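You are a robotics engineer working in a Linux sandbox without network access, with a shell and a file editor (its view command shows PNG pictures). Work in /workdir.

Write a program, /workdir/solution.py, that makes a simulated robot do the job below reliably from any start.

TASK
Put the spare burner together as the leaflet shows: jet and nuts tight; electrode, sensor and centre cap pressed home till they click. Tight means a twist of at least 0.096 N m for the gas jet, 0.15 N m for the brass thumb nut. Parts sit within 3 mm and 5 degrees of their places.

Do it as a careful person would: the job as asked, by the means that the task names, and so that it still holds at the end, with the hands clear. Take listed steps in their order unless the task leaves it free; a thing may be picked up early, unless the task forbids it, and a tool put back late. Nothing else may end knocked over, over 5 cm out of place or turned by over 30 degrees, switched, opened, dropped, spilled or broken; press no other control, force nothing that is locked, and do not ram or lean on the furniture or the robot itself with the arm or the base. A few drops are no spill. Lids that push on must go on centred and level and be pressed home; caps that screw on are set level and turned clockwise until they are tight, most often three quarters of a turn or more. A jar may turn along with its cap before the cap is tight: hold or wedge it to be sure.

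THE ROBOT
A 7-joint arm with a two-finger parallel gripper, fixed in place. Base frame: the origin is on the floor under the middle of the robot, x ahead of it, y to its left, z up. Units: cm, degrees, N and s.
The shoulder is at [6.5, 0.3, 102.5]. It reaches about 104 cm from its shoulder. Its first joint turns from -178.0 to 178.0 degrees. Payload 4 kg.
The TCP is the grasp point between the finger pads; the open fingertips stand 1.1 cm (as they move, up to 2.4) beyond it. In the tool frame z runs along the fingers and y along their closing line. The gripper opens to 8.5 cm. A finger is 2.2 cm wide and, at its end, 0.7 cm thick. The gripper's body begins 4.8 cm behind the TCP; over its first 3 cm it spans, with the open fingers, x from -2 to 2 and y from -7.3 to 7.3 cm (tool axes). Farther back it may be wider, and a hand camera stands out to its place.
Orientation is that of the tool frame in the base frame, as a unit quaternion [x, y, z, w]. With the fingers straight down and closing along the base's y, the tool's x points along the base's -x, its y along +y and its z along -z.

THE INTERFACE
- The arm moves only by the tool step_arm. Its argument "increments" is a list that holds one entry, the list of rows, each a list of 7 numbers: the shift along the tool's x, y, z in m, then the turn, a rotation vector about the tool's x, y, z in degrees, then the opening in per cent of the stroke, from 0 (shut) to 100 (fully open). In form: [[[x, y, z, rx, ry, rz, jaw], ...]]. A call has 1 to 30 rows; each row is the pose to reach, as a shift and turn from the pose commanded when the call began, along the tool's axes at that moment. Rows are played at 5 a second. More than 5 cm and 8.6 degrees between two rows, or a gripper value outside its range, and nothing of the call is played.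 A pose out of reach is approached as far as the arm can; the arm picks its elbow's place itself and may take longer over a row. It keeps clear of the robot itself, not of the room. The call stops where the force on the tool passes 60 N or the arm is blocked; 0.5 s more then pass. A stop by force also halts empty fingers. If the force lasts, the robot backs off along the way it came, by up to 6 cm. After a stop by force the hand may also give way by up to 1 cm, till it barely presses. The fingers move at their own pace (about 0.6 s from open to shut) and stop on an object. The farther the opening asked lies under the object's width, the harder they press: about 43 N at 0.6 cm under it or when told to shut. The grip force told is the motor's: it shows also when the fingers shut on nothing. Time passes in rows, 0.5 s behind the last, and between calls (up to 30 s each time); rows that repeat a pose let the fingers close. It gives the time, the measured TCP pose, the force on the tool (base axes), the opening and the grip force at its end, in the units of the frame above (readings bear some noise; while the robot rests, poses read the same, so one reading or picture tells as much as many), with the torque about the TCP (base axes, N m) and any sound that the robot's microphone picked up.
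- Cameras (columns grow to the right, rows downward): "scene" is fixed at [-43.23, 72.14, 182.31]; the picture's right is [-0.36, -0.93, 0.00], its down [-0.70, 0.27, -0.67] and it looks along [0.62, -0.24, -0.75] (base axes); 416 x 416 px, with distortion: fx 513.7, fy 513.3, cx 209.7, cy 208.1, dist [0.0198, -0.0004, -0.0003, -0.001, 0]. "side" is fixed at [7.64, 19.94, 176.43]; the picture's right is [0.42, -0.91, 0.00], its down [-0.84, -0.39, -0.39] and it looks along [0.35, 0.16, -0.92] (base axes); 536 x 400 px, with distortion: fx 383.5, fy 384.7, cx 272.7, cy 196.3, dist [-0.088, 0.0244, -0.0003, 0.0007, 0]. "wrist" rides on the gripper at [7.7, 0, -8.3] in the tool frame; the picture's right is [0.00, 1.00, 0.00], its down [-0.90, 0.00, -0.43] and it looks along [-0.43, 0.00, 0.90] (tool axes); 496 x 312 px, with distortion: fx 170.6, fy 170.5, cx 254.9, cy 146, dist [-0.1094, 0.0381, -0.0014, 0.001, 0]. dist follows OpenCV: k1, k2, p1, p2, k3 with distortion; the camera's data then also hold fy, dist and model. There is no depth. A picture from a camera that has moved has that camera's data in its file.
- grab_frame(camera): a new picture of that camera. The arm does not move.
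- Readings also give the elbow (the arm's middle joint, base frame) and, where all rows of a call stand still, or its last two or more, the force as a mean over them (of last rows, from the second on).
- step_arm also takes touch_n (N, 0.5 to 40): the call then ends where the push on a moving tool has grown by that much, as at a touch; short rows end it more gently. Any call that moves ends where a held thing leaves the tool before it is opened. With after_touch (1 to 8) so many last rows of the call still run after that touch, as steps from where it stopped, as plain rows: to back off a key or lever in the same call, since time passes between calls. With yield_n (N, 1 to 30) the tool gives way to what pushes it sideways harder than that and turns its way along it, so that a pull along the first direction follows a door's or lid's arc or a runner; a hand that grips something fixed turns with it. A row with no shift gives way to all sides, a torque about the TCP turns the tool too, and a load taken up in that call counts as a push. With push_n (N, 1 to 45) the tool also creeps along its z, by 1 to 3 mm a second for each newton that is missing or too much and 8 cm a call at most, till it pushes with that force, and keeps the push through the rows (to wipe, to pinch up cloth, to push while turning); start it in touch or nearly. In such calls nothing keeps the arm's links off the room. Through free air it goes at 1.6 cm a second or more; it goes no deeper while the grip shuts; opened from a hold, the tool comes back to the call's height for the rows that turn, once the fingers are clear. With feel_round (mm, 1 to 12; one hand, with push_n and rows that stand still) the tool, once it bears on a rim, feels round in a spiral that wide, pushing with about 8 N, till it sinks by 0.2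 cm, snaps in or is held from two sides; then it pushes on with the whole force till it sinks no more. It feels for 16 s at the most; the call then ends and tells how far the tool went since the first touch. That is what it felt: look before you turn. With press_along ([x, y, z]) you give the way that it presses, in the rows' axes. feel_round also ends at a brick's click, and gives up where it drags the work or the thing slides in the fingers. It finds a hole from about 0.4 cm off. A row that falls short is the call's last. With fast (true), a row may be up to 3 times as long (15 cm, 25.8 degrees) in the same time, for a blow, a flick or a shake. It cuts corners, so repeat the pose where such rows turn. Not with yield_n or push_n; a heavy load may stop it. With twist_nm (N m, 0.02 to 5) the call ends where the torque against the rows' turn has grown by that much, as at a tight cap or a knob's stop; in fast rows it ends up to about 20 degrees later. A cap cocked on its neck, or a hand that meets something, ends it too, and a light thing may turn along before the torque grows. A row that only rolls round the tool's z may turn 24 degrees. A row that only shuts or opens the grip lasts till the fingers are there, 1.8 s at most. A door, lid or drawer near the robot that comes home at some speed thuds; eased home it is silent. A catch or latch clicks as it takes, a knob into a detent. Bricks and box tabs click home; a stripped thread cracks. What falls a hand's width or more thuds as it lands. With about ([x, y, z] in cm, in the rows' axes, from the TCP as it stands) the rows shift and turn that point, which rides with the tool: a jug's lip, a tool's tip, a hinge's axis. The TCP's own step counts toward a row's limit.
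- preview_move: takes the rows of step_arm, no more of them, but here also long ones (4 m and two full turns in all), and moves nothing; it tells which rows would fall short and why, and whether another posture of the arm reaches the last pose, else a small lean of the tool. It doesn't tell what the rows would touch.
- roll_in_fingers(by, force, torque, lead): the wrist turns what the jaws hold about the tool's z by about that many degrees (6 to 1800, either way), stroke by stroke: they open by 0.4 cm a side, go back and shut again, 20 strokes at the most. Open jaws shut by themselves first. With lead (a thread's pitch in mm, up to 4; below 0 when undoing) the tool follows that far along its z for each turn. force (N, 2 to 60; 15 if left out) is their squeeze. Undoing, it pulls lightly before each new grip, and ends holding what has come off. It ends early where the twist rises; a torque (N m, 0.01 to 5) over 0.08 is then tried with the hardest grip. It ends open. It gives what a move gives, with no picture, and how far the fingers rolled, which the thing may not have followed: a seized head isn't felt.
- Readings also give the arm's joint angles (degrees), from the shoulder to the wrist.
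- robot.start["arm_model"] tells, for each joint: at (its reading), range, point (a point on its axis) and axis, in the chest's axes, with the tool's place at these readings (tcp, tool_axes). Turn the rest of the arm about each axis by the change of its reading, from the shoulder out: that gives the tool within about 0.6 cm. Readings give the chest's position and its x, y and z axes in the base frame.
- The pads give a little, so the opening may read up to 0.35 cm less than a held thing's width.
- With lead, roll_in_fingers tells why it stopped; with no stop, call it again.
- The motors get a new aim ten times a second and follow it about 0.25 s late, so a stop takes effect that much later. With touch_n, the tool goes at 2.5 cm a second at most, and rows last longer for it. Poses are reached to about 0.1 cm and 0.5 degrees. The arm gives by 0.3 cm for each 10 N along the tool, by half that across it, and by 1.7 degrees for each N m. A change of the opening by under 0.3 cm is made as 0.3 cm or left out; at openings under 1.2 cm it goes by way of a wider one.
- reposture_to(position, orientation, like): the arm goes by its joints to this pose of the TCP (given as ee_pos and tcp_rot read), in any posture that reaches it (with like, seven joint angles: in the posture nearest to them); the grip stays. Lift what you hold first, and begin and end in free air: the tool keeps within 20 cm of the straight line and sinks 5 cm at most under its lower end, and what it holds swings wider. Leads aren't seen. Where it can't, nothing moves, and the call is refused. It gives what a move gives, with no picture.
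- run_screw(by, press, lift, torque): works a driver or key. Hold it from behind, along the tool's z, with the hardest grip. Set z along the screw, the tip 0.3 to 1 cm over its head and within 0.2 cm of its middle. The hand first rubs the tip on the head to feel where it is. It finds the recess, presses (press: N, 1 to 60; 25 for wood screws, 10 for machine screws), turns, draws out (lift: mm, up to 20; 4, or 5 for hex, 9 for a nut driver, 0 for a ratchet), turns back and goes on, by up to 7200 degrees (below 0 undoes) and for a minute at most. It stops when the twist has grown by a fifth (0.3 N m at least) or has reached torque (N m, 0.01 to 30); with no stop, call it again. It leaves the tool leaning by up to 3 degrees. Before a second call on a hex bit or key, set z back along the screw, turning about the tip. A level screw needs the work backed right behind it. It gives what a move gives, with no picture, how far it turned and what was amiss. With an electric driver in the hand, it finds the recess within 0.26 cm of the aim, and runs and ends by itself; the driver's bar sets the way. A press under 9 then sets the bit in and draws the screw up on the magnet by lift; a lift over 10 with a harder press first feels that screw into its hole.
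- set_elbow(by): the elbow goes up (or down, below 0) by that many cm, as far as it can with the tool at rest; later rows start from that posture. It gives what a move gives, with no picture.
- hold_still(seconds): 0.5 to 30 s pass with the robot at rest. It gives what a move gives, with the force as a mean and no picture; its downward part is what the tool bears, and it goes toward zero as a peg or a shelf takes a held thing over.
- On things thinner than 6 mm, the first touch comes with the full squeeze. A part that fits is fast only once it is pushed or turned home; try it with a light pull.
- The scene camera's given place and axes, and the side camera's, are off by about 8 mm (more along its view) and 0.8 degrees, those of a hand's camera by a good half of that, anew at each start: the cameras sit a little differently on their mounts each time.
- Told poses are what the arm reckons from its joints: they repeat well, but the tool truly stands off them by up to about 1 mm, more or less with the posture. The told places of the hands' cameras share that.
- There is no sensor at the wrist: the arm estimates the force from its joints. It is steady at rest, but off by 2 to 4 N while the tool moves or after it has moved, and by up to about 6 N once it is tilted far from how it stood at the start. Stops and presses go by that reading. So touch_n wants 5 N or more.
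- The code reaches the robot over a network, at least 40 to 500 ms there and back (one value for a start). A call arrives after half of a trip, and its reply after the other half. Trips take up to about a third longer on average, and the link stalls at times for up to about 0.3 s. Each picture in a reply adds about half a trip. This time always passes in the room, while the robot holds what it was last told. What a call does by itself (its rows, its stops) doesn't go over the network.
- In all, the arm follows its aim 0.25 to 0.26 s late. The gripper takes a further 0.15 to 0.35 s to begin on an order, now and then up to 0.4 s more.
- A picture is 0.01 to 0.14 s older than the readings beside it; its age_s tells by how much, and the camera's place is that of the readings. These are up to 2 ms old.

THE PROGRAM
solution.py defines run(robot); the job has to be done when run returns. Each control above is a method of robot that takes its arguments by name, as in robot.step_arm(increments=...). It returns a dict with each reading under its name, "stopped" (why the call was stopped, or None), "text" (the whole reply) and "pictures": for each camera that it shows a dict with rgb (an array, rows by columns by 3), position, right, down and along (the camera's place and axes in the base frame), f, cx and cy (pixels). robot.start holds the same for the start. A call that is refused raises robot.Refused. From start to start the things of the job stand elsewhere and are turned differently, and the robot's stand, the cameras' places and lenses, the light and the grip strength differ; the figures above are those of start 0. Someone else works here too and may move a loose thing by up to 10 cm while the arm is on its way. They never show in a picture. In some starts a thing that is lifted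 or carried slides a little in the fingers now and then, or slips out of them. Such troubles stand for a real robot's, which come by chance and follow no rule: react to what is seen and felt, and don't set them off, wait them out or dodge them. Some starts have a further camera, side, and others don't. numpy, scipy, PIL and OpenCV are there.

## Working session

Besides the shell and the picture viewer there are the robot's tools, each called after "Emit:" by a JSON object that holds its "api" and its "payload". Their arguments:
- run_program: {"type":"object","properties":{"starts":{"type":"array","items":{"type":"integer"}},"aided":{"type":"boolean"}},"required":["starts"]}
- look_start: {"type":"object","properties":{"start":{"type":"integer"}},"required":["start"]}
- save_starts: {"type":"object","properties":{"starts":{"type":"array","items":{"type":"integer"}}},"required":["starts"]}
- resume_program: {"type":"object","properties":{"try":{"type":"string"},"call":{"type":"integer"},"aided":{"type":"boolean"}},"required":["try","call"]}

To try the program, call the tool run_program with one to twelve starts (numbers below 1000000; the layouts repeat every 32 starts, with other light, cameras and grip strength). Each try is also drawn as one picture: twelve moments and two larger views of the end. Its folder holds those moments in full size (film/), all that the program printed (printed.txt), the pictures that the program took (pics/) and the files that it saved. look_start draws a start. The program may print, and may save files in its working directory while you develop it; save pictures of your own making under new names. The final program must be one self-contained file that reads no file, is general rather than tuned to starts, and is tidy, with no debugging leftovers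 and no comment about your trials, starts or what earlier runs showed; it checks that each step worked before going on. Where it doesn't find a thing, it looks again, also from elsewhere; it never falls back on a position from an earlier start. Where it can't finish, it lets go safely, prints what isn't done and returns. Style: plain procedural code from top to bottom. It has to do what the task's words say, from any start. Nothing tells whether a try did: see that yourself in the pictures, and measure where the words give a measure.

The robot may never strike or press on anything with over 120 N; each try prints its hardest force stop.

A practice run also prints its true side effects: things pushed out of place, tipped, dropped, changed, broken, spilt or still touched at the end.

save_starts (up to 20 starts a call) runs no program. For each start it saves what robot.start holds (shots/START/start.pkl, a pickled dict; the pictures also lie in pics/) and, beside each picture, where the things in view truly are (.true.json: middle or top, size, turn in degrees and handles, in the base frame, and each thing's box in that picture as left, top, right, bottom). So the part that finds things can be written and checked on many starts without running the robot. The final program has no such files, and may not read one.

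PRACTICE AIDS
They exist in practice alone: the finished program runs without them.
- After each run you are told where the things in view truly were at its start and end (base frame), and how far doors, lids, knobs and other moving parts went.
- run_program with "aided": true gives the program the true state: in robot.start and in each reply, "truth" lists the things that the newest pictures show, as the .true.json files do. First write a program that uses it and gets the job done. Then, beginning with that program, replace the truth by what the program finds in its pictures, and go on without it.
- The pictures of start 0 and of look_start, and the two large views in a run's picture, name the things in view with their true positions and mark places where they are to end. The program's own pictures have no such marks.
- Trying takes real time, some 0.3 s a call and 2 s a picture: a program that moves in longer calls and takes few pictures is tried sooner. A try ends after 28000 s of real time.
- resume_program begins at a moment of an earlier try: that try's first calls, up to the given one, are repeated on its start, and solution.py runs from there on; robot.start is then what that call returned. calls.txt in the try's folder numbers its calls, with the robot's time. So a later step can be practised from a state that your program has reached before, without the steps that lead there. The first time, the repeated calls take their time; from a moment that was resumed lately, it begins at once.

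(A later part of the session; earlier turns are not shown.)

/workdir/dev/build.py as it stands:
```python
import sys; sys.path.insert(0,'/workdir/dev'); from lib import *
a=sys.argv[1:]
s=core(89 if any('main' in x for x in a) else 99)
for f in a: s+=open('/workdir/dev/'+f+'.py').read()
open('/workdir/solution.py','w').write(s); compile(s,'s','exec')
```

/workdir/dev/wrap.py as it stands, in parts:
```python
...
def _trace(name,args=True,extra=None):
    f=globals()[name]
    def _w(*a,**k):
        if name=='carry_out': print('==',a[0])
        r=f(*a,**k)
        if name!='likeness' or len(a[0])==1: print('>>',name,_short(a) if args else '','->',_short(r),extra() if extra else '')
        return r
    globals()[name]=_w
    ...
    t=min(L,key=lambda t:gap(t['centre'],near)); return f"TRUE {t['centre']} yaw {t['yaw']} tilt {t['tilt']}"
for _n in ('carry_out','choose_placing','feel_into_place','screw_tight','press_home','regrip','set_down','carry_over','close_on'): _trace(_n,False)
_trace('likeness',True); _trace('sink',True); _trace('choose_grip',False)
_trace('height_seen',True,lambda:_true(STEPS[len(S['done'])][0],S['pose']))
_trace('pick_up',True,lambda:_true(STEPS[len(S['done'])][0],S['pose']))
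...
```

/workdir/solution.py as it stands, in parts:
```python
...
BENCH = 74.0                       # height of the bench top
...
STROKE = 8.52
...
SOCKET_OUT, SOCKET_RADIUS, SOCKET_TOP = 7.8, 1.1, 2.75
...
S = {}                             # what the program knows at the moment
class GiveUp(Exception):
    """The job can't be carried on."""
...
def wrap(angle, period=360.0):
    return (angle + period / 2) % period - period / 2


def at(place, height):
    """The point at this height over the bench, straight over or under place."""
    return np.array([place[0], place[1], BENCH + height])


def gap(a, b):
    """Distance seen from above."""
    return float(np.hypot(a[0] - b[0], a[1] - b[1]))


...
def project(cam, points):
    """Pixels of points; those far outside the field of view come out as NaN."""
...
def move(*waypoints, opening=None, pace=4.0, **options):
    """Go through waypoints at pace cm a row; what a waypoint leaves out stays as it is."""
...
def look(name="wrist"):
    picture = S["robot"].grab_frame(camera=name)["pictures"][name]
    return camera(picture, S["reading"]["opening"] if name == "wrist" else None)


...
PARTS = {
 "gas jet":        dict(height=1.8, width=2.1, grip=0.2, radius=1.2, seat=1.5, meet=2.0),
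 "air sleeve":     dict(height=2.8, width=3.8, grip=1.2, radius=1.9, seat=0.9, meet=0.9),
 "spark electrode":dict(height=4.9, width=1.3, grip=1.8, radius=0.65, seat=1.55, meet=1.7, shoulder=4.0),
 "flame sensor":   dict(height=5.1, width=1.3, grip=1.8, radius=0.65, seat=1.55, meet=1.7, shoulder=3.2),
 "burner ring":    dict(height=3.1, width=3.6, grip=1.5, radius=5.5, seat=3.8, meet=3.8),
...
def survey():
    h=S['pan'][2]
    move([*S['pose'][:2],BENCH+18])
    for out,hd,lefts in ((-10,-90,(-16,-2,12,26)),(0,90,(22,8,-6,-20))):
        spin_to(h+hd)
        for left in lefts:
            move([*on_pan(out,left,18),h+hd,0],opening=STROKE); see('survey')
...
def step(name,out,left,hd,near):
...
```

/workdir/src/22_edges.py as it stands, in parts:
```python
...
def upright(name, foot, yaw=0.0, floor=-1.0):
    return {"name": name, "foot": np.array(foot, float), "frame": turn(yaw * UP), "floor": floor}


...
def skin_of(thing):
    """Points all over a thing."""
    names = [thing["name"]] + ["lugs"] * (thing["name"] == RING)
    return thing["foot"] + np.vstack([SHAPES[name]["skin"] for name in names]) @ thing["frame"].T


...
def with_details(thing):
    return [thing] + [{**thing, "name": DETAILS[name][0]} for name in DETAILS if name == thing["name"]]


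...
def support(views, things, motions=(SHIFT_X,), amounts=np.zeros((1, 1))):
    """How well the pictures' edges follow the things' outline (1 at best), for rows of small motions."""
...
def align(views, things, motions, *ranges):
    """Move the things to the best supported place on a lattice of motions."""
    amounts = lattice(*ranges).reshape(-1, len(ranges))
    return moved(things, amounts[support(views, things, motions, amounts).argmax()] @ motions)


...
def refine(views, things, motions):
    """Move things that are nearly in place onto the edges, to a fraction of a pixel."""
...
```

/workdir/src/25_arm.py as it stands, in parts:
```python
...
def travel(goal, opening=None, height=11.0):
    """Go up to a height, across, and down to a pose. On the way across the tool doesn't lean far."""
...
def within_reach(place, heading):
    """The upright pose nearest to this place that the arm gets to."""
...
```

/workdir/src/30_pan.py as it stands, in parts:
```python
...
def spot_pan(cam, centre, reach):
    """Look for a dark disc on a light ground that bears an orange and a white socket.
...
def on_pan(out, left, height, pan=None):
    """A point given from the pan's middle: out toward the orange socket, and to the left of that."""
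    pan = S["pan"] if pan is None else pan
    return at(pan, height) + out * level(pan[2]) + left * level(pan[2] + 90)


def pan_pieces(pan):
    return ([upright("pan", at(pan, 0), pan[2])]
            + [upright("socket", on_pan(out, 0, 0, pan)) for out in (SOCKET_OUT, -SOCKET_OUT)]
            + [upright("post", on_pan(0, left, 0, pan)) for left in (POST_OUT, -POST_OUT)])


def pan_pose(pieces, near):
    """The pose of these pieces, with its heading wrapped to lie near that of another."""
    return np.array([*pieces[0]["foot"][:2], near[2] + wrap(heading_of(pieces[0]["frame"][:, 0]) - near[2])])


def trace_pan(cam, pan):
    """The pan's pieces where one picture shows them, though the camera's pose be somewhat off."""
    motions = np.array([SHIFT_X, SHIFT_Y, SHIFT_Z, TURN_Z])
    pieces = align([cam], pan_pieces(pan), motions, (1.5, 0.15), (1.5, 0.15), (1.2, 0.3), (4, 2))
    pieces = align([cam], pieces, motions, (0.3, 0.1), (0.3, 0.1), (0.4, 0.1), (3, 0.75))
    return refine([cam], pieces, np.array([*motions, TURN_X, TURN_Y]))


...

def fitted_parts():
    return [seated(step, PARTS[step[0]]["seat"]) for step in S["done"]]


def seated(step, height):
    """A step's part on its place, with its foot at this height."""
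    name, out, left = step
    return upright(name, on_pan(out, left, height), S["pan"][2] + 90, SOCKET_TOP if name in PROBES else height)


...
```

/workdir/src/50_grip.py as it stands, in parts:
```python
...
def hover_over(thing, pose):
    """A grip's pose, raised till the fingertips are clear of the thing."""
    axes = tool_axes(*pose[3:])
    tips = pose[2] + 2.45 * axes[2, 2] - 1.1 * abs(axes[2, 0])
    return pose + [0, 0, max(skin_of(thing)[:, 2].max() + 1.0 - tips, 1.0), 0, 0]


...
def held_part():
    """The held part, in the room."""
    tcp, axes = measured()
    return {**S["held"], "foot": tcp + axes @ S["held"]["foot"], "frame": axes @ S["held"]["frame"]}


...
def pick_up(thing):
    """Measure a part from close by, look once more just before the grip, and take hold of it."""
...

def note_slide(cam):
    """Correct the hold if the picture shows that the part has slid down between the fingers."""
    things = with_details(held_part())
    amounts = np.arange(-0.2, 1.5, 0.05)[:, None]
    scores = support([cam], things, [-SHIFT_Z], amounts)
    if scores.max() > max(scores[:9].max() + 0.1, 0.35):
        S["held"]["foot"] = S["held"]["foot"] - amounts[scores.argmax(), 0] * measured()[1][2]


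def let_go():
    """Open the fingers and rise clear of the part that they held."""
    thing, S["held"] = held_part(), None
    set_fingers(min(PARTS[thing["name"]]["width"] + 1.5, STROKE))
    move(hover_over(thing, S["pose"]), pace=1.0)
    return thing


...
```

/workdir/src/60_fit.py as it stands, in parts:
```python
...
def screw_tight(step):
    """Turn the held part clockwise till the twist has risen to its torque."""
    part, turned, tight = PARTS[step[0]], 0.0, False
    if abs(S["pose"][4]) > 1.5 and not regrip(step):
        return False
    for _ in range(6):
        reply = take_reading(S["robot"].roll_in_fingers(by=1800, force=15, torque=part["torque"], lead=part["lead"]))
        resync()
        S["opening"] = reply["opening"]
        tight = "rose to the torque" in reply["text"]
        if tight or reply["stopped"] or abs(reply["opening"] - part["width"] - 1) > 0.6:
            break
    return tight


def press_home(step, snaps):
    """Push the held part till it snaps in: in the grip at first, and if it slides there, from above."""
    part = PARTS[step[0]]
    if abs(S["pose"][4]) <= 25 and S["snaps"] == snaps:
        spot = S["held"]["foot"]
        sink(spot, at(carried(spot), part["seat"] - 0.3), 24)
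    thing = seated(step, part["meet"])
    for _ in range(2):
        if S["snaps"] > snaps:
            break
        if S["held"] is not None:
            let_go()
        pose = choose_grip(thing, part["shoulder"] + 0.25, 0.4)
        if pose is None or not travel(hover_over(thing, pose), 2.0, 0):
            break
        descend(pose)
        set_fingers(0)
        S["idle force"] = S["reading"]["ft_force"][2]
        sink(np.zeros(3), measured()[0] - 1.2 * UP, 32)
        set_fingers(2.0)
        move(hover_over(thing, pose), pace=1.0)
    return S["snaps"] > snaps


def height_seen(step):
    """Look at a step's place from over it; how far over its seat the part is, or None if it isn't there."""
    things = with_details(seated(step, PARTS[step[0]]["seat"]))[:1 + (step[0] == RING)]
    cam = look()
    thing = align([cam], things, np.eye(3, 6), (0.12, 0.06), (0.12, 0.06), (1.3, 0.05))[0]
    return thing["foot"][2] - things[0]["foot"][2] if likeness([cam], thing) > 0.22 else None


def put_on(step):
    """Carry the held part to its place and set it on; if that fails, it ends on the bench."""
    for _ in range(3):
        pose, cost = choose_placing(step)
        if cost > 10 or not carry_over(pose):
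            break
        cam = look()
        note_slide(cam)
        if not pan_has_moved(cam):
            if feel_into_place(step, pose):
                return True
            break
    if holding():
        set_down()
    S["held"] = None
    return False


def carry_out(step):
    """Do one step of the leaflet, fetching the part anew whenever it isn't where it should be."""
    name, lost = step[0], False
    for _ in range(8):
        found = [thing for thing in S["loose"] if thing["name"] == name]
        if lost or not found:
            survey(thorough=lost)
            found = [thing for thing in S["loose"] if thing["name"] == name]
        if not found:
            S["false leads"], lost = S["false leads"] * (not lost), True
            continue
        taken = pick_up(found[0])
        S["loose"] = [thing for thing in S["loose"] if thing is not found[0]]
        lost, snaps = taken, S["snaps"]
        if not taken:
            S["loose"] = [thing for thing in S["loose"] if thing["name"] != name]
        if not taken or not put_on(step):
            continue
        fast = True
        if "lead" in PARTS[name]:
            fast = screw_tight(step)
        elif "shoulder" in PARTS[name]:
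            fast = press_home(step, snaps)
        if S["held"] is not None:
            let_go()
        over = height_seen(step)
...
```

```bash
cd /workdir && python3 - <<'EOF'
import re
p='src/30_pan.py'; s=open(p).read()
a=s.index('def fitted_parts():')
s=s[:a]+'''def seated(step, height, pan=None):
    """A step's part on its place, with its foot at this height."""
    name, out, left = step
    pan = S["pan"] if pan is None else pan
    return upright(name, on_pan(out, left, height, pan), pan[2] + 90, SOCKET_TOP if name in PROBES else height)


def fitted_parts(pan=None):
    return [seated(step, PARTS[step[0]]["seat"], pan) for step in S["done"]]


def burner_in_view(pan):
    """The pan and what is on it by now, but for what the ring hides."""
    things = pan_pieces(pan) + fitted_parts(pan)
    for ring in [thing for thing in things if thing["name"] == RING]:
        things = [thing for thing in things if thing["name"] not in ("post", JET, SLEEVE)] + with_details(ring)[1:]
    return things


def pan_has_moved(cam):
    """Check the pan against a new picture, and take over its new pose if it has been shifted."""
    for pan in (S["pan"], None):
        if pan is None:
            pan = spot_pan(cam, S["pan"], 12)[1]
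            if pan is None:
                break
            pan = pan_pose(trace_pan(cam, pan), S["pan"])
        things = align([cam], burner_in_view(pan), SLIDE_AND_TURN, (0.8, 0.1), (0.8, 0.1), (3, 0.5))
        things = refine([cam], things, SLIDE_AND_TURN)
        if support([cam], things)[0] > 0.35:
            pan = pan_pose(things, S["pan"])
            if gap(pan, S["pan"]) < 0.22 and abs(pan[2] - S["pan"][2]) < 1.2:
                break
            S["pan"] = pan
            return True
    return False
'''
open(p,'w').write(s)

p='src/50_grip.py'; s=open(p).read()
s=s.replace('''def let_go():''','''def blank_held_part(cam):
    """Take the held part out of a picture."""
    pixels = project(cam, skin_of(held_part()))
    hull = cv2.convexHull(pixels[np.isfinite(pixels).all(1)].astype(np.int32))
    for layers in (cam["light"], cam["grain"]):
        cv2.fillConvexPoly(layers, hull, 0)


def let_go():''')
open(p,'w').write(s)

p='src/60_fit.py'; s=open(p).read()
s=s.replace('''    part, turned, tight = PARTS[step[0]], 0.0, False''','''    part, tight = PARTS[step[0]], False''')
a=s.index('def height_seen'); b=s.index('def put_on')
s=s[:a]+'''def seen_on_place(step):
    """The step's part as it is seen on its place, or None. In doubt the camera looks from further sides."""
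    things, views = with_details(seated(step, PARTS[step[0]]["seat"]))[:1 + (step[0] == RING)], []
    for heading in (None, 90, -90):
        if heading is not None:
            travel(within_reach(at(things[0]["foot"], 12), S["pan"][2] + heading), STROKE, 12)
        views.append(look())
        found = align(views, things, SHIFT_Z[None], (1.3, 0.05))
        score = support(views, found)[0]
        if score > 0.36 and abs(found[0]["foot"][2] - things[0]["foot"][2]) < 0.3:
            break
    return found[0] if score > 0.28 else None


def make_fast(step, snaps):
    """Finish a step whose part has been set on; True if it is home. If not, it counts as loose again."""
    part = PARTS[step[0]]
    if "shoulder" in part:
        if press_home(step, snaps):
            return True
        raise GiveUp(f"the {step[0]} didn't click home")
    tight = "lead" not in part or screw_tight(step)
    if S["held"] is not None:
        let_go()
    thing = seen_on_place(step)
    if thing is None:
        return False
    if tight and thing["foot"][2] < BENCH + part["seat"] + 0.35:
        return True
    if tight and "lead" in part:
        raise GiveUp(f"the {step[0]} has jammed before it was home")
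    S["loose"].insert(0, thing)
    return False


'''+s[b:]
s=s.replace('''        note_slide(cam)
''','''        note_slide(cam)
        blank_held_part(cam)
''')
s=s.replace('''        move(hover_over(thing, pose), pace=1.0)
    return S["snaps"] > snaps''','''        move(hover_over(thing, pose), pace=1.0)
    if S["held"] is not None:
        let_go()
    return S["snaps"] > snaps''')
a=s.index('def carry_out')
s=s[:a]+'''def carry_out(step):
    """Do one step of the leaflet, fetching the part anew whenever it isn't where it should be."""
    name, lost = step[0], False
    for _ in range(8):
        if all(thing["name"] != name for thing in S["loose"]):
            survey(thorough=lost)
        thing = next((thing for thing in S["loose"] if thing["name"] == name), None)
        if thing is None:
            S["false leads"], lost = S["false leads"] * (not lost), True
            continue
        taken, snaps = pick_up(thing), S["snaps"]
        S["loose"] = [other for other in S["loose"] if other is not thing]
        if taken and put_on(step) and make_fast(step, snaps):
            S["done"].append(step)
            return
        lost = lost or taken
    raise GiveUp(f"the {name} couldn't be fetched and fitted")
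'''
open(p,'w').write(s)
p='dev/wrap.py'; s=open(p).read()
s=s.replace("_trace('height_seen'","_trace('seen_on_place'").replace("'close_on')","'close_on','make_fast')")
open(p,'w').write(s)
EOF
python3 dev/build.py wrap && wc solution.py
```

```text
 1301  7800 62520 solution.py
```

Emit:
{"api": "run_program", "payload": {"starts": [2,3], "aided": true}}

```text
start 2: the program ran to its end; ended at 918 s after 554 calls; force stops 0; side effects: none; picture: runs/017_start2/film.png
truly, at the start (base frame, cm): air sleeve middle [51.3, 16.9, 75.4], turned 20.0 degrees; burner ring middle [24.8, 53.0, 75.5], turned 50.0 degrees; spark guard middle [58.0, 23.2, 77.1], turned 82.0 degrees; gas jet middle [33.2, 19.3, 74.9], turned 171.0 degrees; centre cap middle [46.9, 10.5, 74.7], turned 0.0 degrees; spark electrode middle [58.1, 38.2, 77.0], turned -77.0 degrees; flame sensor middle [59.4, 32.8, 77.1], turned -77.0 degrees; brass thumb nut middle [44.9, 18.1, 75.1], turned -35.0 degrees; brass thumb nut middle [37.3, 13.1, 75.1], turned 147.0 degrees
truly, at the end (base frame, cm): air sleeve middle [39.7, 38.4, 76.3], turned 110.0 degrees; burner ring middle [24.8, 53.0, 75.5], turned 50.0 degrees; spark guard middle [58.0, 23.2, 77.1], turned 82.0 degrees; gas jet middle [39.7, 38.4, 76.4], turned 165.0 degrees; centre cap middle [46.9, 10.5, 74.7], turned 0.0 degrees; spark electrode middle [34.2, 32.9, 78.0], turned -122.0 degrees; flame sensor middle [59.4, 32.7, 77.1], turned -76.0 degrees; brass thumb nut middle [44.9, 18.1, 75.1], turned -35.0 degrees; brass thumb nut middle [37.3, 13.1, 75.1], turned 147.0 degrees; burner pan middle [39.7, 38.4, 76.5], turned -45.0 degrees; probe holder middle [58.7, 35.5, 75.0], turned -76.0 degrees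; burner leaflet middle [43.9, 68.0, 87.3], turned -45.0 degrees

start 3: the program ran to its end; ended at 1104 s after 529 calls; force stops 0; side effects: none; picture: runs/017_start3/film.png
truly, at the start (base frame, cm): air sleeve middle [44.3, -12.1, 75.4], turned -156.0 degrees; burner ring middle [53.3, 32.1, 75.5], turned -19.0 degrees; spark guard middle [69.7, -2.6, 77.1], turned -22.0 degrees; gas jet middle [31.7, 1.8, 74.9], turned 71.0 degrees; centre cap middle [34.0, -13.5, 74.7], turned 31.0 degrees; spark electrode middle [62.4, -8.0, 77.0], turned -77.0 degrees; flame sensor middle [63.7, -13.4, 77.1], turned -77.0 degrees; brass thumb nut middle [34.5, -4.6, 75.1], turned 175.0 degrees; brass thumb nut middle [37.1, 30.4, 75.1], turned 155.0 degrees; burner pan middle [51.7, 9.7, 76.5], turned -90.0 degrees; burner leaflet middle [75.6, 27.7, 87.3], turned -90.0 degrees; lamp board middle [43.7, 57.2, 74.8], turned -90.0 degrees; pink filter middle [58.2, 57.2, 74.6], turned -90.0 degrees
truly, at the end (base frame, cm): air sleeve middle [51.6, 9.7, 76.3], turned -141.0 degrees; burner ring middle [51.7, 9.7, 79.3], turned -90.0 degrees; spark guard middle [43.9, 9.7, 78.0], turned 21.0 degrees; centre cap middle [51.7, 9.7, 80.9], turned 46.0 degrees; spark electrode middle [43.9, 9.7, 78.0], turned -105.0 degrees; flame sensor middle [59.5, 9.6, 78.1], turned -68.0 degrees; brass thumb nut middle [51.7, 17.8, 79.2], turned 173.0 degrees; brass thumb nut middle [51.6, 1.4, 79.2], turned 125.0 degrees; burner pan middle [51.7, 9.6, 76.5], turned -90.0 degrees; probe holder middle [63.0, -10.7, 75.0], turned -76.0 degrees; burner leaflet middle [75.6, 27.7, 87.3], turned -90.0 degrees
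```

```bash
cd /workdir && grep -v '^  #' runs/017_start2/log.txt | cut -c1-260 | head -120; cat runs/017_start2/printed.txt | tail
```

```text
>> find_pan  -> None [ 0.31  0.71 -0.19 -0.67  0.01 -0.11] [39.62 38.43 45.08] TRUE [39.7, 38.4, 76.5] yaw -45.0 tilt 0
== ('gas jet', 0, 0)
>> pan_has_moved  -> False [39.62 38.43 45.08]
>> survey  -> None 
     centre cap@[46.74 10.58 74.  ] ax[0. 0. 1.] yaw0.0 s0.80 TRUE [46.9, 10.5, 74.7] yaw 0.0 tilt 0
     brass thumb nut@[37.16 13.05 74.  ] ax[0. 0. 1.] yaw0.0 s0.71 TRUE [37.3, 13.1, 75.1] yaw 147.0 tilt 0
     brass thumb nut@[44.64 18.22 74.  ] ax[0. 0. 1.] yaw0.0 s0.66 TRUE [44.9, 18.1, 75.1] yaw -35.0 tilt 0
     spark electrode@[57.84 38.29 74.6 ] ax[0. 0. 1.] yaw0.0 s0.65 TRUE [58.1, 38.2, 77.0] yaw -77.0 tilt 0
     burner ring@[24.63 53.06 74.  ] ax[0. 0. 1.] yaw0.0 s0.63 TRUE [24.8, 53.0, 75.5] yaw 50.0 tilt 0
     spark guard@[57.78 23.4  74.  ] ax[0. 0. 1.] yaw0.0 s0.59 TRUE [58.0, 23.2, 77.1] yaw 82.0 tilt 0
     air sleeve@[51.14 17.07 74.  ] ax[0. 0. 1.] yaw0.0 s0.59 TRUE [51.3, 16.9, 75.4] yaw 20.0 tilt 0
     gas jet@[33.07 19.29 74.  ] ax[0. 0. 1.] yaw0.0 s0.50 TRUE [33.2, 19.3, 74.9] yaw 171.0 tilt 0
>> choose_grip  -> [33.07 19.29 76.65 90.    0.  ] 
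>> likeness [[cam], gas jet@[33.07 19.3  74.  ] ax[0. 0. 1.] yaw51.0 s0.50] -> 0.60 
>> choose_grip  -> [33.07 19.3  76.65 81.    0.  ] 
>> likeness [[cam], gas jet@[33.02 19.35 74.  ] ax[0. 0. 1.] yaw51.0 s0.50] -> 0.47 
>> close_on  -> True 
>> pick_up [gas jet@[33.07 19.33 74.  ] ax[0. 0. 1.] yaw51.5 s0.50] -> True TRUE [33.1, 19.3, 74.9] yaw 171.0 tilt 0
>> choose_placing  -> [[39.62 38.44 78.62 75.08  0.  ], 0.14] 
>> carry_over  -> True 
>> note_slide  -> None gas jet@[39.61 38.48 81.36] ax[-0.    0.01  1.  ] yaw45.2 s0.50 mid [39.61 38.48 82.26] TRUE [39.6, 38.4, 82.3] yaw 165.0 tilt 0
>> pan_has_moved  -> False [39.62 38.43 45.08]
>> sink [[-0.01 -0.    2.64], [39.62 38.43 75.9 ], 5] -> [39.71 38.43 75.95] 
>> feel_into_place  -> True 
>> screw_tight  -> True 
>> seen_on_place [[gas jet, 0, 0]] -> gas jet@[39.62 38.43 75.6 ] ax[0. 0. 1.] yaw135.1 TRUE [39.7, 38.4, 76.4] yaw 165.0 tilt 0
>> make_fast  -> True 
>> carry_out  -> None 
== ('air sleeve', 0, 0)
>> choose_grip  -> [ 51.14  17.07  77.51 -45.     0.  ] 
>> likeness [[cam], air sleeve@[51.18 17.03 74.  ] ax[0. 0. 1.] yaw0.0 s0.59] -> 0.63 
>> choose_grip  -> [ 51.18  17.03  77.51 -45.     0.  ] 
>> likeness [[cam], air sleeve@[51.23 17.03 74.  ] ax[0. 0. 1.] yaw0.0 s0.59] -> 0.64 
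>> close_on  -> True 
>> pick_up [air sleeve@[51.2  17.02 74.  ] ax[0. 0. 1.] yaw0.0 s0.59] -> True TRUE [51.3, 17.0, 75.4] yaw 20.0 tilt 0
>> choose_placing  -> [[39.61 38.42 78.48 45.08  0.  ], 0.21] 
>> carry_over  -> True 
>> note_slide  -> None air sleeve@[39.64 38.44 81.42] ax[ 0. -0.  1.] yaw89.8 s0.59 mid [39.64 38.43 82.82] TRUE [39.7, 38.5, 82.8] yaw 110.0 tilt 0
>> pan_has_moved  -> False [39.62 38.43 45.08]
>> sink [[0.01 0.   3.56], [39.62 38.43 75.  ], 5] -> [39.66 38.38 75.27] 
>> sink [[0.01 0.   3.56], [39.74 38.43 75.  ], 5] -> [39.74 38.38 75.29] 
>> sink [[0.01 0.   3.56], [39.5  38.43 75.  ], 5] -> [39.56 38.43 75.34] 
>> sink [[0.01 0.   3.56], [39.56 38.54 75.  ], 5] -> [39.6  38.42 75.29] 
>> sink [[0.01 0.   3.56], [39.68 38.33 75.  ], 5] -> [39.6  38.38 74.92] 
>> sink [[0.01 0.   3.56], [39.6  38.38 74.92], 6] -> [39.61 38.39 74.9 ] 
>> feel_into_place  -> True 
>> seen_on_place [[air sleeve, 0, 0]] -> air sleeve@[39.62 38.43 74.87] ax[0. 0. 1.] yaw135.1 TRUE [39.7, 38.4, 76.3] yaw 110.0 tilt 0
>> make_fast  -> True 
>> carry_out  -> None 
== ('spark electrode', -7.8, 0)
>> choose_grip  -> [57.84 38.29 78.92 45.    0.  ] 
>> likeness [[cam], spark electrode@[57.91 38.29 74.6 ] ax[0. 0. 1.] yaw0.0 s0.65] -> 0.44 
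>> choose_grip  -> [57.91 38.29 78.92 45.    0.  ] 
>> likeness [[cam], spark electrode@[57.96 38.24 74.6 ] ax[0. 0. 1.] yaw0.0 s0.65] -> 0.02 
>> pick_up [spark electrode@[57.91 38.29 74.6 ] ax[0. 0. 1.] yaw0.0 s0.65] -> False TRUE [58.1, 38.2, 77.0] yaw -77.0 tilt 0
>> pan_has_moved  -> False [39.62 38.43 45.08]
>> survey  -> None 
     centre cap@[46.82 10.5  74.  ] ax[0. 0. 1.] yaw0.0 s0.75 TRUE [46.9, 10.5, 74.7] yaw 0.0 tilt 0
     brass thumb nut@[37.16 13.05 74.  ] ax[0. 0. 1.] yaw0.0 s0.71 TRUE [37.3, 13.1, 75.1] yaw 147.0 tilt 0
     brass thumb nut@[44.72 18.14 74.  ] ax[0. 0. 1.] yaw0.0 s0.69 TRUE [44.9, 18.1, 75.1] yaw -35.0 tilt 0
     burner ring@[24.63 53.06 74.  ] ax[0. 0. 1.] yaw0.0 s0.65 TRUE [24.8, 53.0, 75.5] yaw 50.0 tilt 0
     spark electrode@[57.84 38.29 74.6 ] ax[0. 0. 1.] yaw0.0 s0.60 TRUE [58.1, 38.2, 77.0] yaw -77.0 tilt 0
     spark guard@[57.86 23.32 74.  ] ax[0. 0. 1.] yaw0.0 s0.55 TRUE [58.0, 23.2, 77.1] yaw 82.0 tilt 0
>> choose_grip  -> [ 57.84  38.29  78.92 135.     0.  ] 
>> likeness [[cam], spark electrode@[57.84 38.25 74.6 ] ax[0. 0. 1.] yaw0.0 s0.60] -> 0.39 
>> choose_grip  -> [ 57.84  38.25  78.92 135.     0.  ] 
>> likeness [[cam], spark electrode@[57.99 38.3  74.6 ] ax[0. 0. 1.] yaw0.0 s0.60] -> 0.50 
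>> close_on  -> True 
>> pick_up [spark electrode@[57.98 38.25 74.6 ] ax[0. 0. 1.] yaw0.0 s0.60] -> True TRUE [58.1, 38.2, 77.1] yaw -77.0 tilt 0
>> choose_placing  -> [[34.11 32.99 79.93 90.08  0.  ], 0.30] 
>> carry_over  -> True 
>> note_slide  -> None spark electrode@[34.15 32.95 81.39] ax[0.   0.01 1.  ] yaw-44.7 s0.60 mid [34.15 32.96 83.84] TRUE [34.1, 32.9, 83.9] yaw -122.0 tilt 0
>> pan_has_moved  -> False [39.62 38.43 45.08]
>> sink [[-0.08 -0.    4.31], [34.11 32.91 76.3 ], 5] -> [34.15 32.94 76.12] 
>> sink [[-0.08 -0.    4.31], [34.15 32.94 75.62], 6] -> [34.14 32.94 75.56] 
>> feel_into_place  -> True 
>> sink [[-0.08 -0.    4.31], [34.14 32.94 75.25], 24] -> [34.19 32.93 75.42] 
>> press_home  -> True 
>> make_fast  -> True 
>> carry_out  -> None 
== ('flame sensor', 7.8, 0)
>> pan_has_moved  -> False [39.62 38.43 45.08]
>> survey  -> None 
     centre cap@[46.82 10.5  74.  ] ax[0. 0. 1.] yaw0.0 s0.81 TRUE [46.9, 10.5, 74.7] yaw 0.0 tilt 0
     brass thumb nut@[44.72 18.22 74.  ] ax[0. 0. 1.] yaw0.0 s0.72 TRUE [44.9, 18.1, 75.1] yaw -35.0 tilt 0
     brass thumb nut@[37.16 13.13 74.  ] ax[0. 0. 1.] yaw0.0 s0.71 TRUE [37.3, 13.1, 75.1] yaw 147.0 tilt 0
     burner ring@[24.63 53.14 74.  ] ax[0. 0. 1.] yaw0.0 s0.66 TRUE [24.8, 53.0, 75.5] yaw 50.0 tilt 0
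     spark guard@[57.78 23.32 74.  ] ax[0. 0. 1.] yaw0.0 s0.52 TRUE [58.0, 23.2, 77.1] yaw 82.0 tilt 0
>> pan_has_moved  -> False [39.62 38.43 45.08]
>> survey  -> None 
     centre cap@[46.9  10.49 74.  ] ax[0. 0. 1.] yaw0.0 s0.82 TRUE [46.9, 10.5, 74.7] yaw 0.0 tilt 0
     brass thumb nut@[37.16 13.14 74.  ] ax[0. 0. 1.] yaw0.0 s0.73 TRUE [37.3, 13.1, 75.1] yaw 147.0 tilt 0
     brass thumb nut@[44.72 18.22 74.  ] ax[0. 0. 1.] yaw0.0 s0.68 TRUE [44.9, 18.1, 75.1] yaw -35.0 tilt 0
     spark guard@[57.86 23.4  74.  ] ax[0. 0. 1.] yaw0.0 s0.61 TRUE [58.0, 23.2, 77.1] yaw 82.0 tilt 0
     burner ring@[24.63 53.06 74.  ] ax[0. 0. 1.] yaw0.0 s0.61 TRUE [24.8, 53.0, 75.5] yaw 50.0 tilt 0
>> pan_has_moved  -> False [39.62 38.43 45.08]
>> survey  -> None 
     centre cap@[46.9  10.49 74.  ] ax[0. 0. 1.] yaw0.0 s0.80 TRUE [46.9, 10.5, 74.7] yaw 0.0 tilt 0
     brass thumb nut@[37.16 13.14 74.  ] ax[0. 0. 1.] yaw0.0 s0.71 TRUE [37.3, 13.1, 75.1] yaw 147.0 tilt 0
     brass thumb nut@[44.72 18.22 74.  ] ax[0. 0. 1.] yaw0.0 s0.71 TRUE [44.9, 18.1, 75.1] yaw -35.0 tilt 0
     burner ring@[24.63 53.06 74.  ] ax[0. 0. 1.] yaw0.0 s0.65 TRUE [24.8, 53.0, 75.5] yaw 50.0 tilt 0
     spark guard@[57.78 23.4  74.  ] ax[0. 0. 1.] yaw0.0 s0.56 TRUE [58.0, 23.2, 77.1] yaw 82.0 tilt 0
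>> pan_has_moved  -> False [39.62 38.43 45.08]
>> survey  -> None 
     centre cap@[46.82 10.49 74.  ] ax[0. 0. 1.] yaw0.0 s0.82 TRUE [46.9, 10.5, 74.7] yaw 0.0 tilt 0
     brass thumb nut@[37.16 13.14 74.  ] ax[0. 0. 1.] yaw0.0 s0.72 TRUE [37.3, 13.1, 75.1] yaw 147.0 tilt 0
     brass thumb nut@[44.72 18.22 74.  ] ax[0. 0. 1.] yaw0.0 s0.72 TRUE [44.9, 18.1, 75.1] yaw -35.0 tilt 0
     burner ring@[24.63 53.06 74.  ] ax[0. 0. 1.] yaw0.0 s0.62 TRUE [24.8, 53.0, 75.5] yaw 50.0 tilt 0
     spark guard@[57.86 23.31 74.  ] ax[0. 0. 1.] yaw0.0 s0.53 TRUE [58.0, 23.2, 77.1] yaw 82.0 tilt 0
>> pan_has_moved  -> False [39.62 38.43 45.08]
>> survey  -> None 
     centre cap@[46.82 10.49 74.  ] ax[0. 0. 1.] yaw0.0 s0.82 TRUE [46.9, 10.5, 74.7] yaw 0.0 tilt 0
     brass thumb nut@[37.16 13.14 74.  ] ax[0. 0. 1.] yaw0.0 s0.73 TRUE [37.3, 13.1, 75.1] yaw 147.0 tilt 0
     brass thumb nut@[44.72 18.22 74.  ] ax[0. 0. 1.] yaw0.0 s0.69 TRUE [44.9, 18.1, 75.1] yaw -35.0 tilt 0
     burner ring@[24.63 53.14 74.  ] ax[0. 0. 1.] yaw0.0 s0.62 TRUE [24.8, 53.0, 75.5] yaw 50.0 tilt 0
     spark guard@[57.86 23.4  74.  ] ax[0. 0. 1.] yaw0.0 s0.58 TRUE [58.0, 23.2, 77.1] yaw 82.0 tilt 0
>> pan_has_moved  -> False [39.62 38.43 45.08]
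>> survey  -> None 
     centre cap@[46.9  10.49 74.  ] ax[0. 0. 1.] yaw0.0 s0.80 TRUE [46.9, 10.5, 74.7] yaw 0.0 tilt 0
     brass thumb nut@[37.16 13.14 74.  ] ax[0. 0. 1.] yaw0.0 s0.71 TRUE [37.3, 13.1, 75.1] yaw 147.0 tilt 0
```

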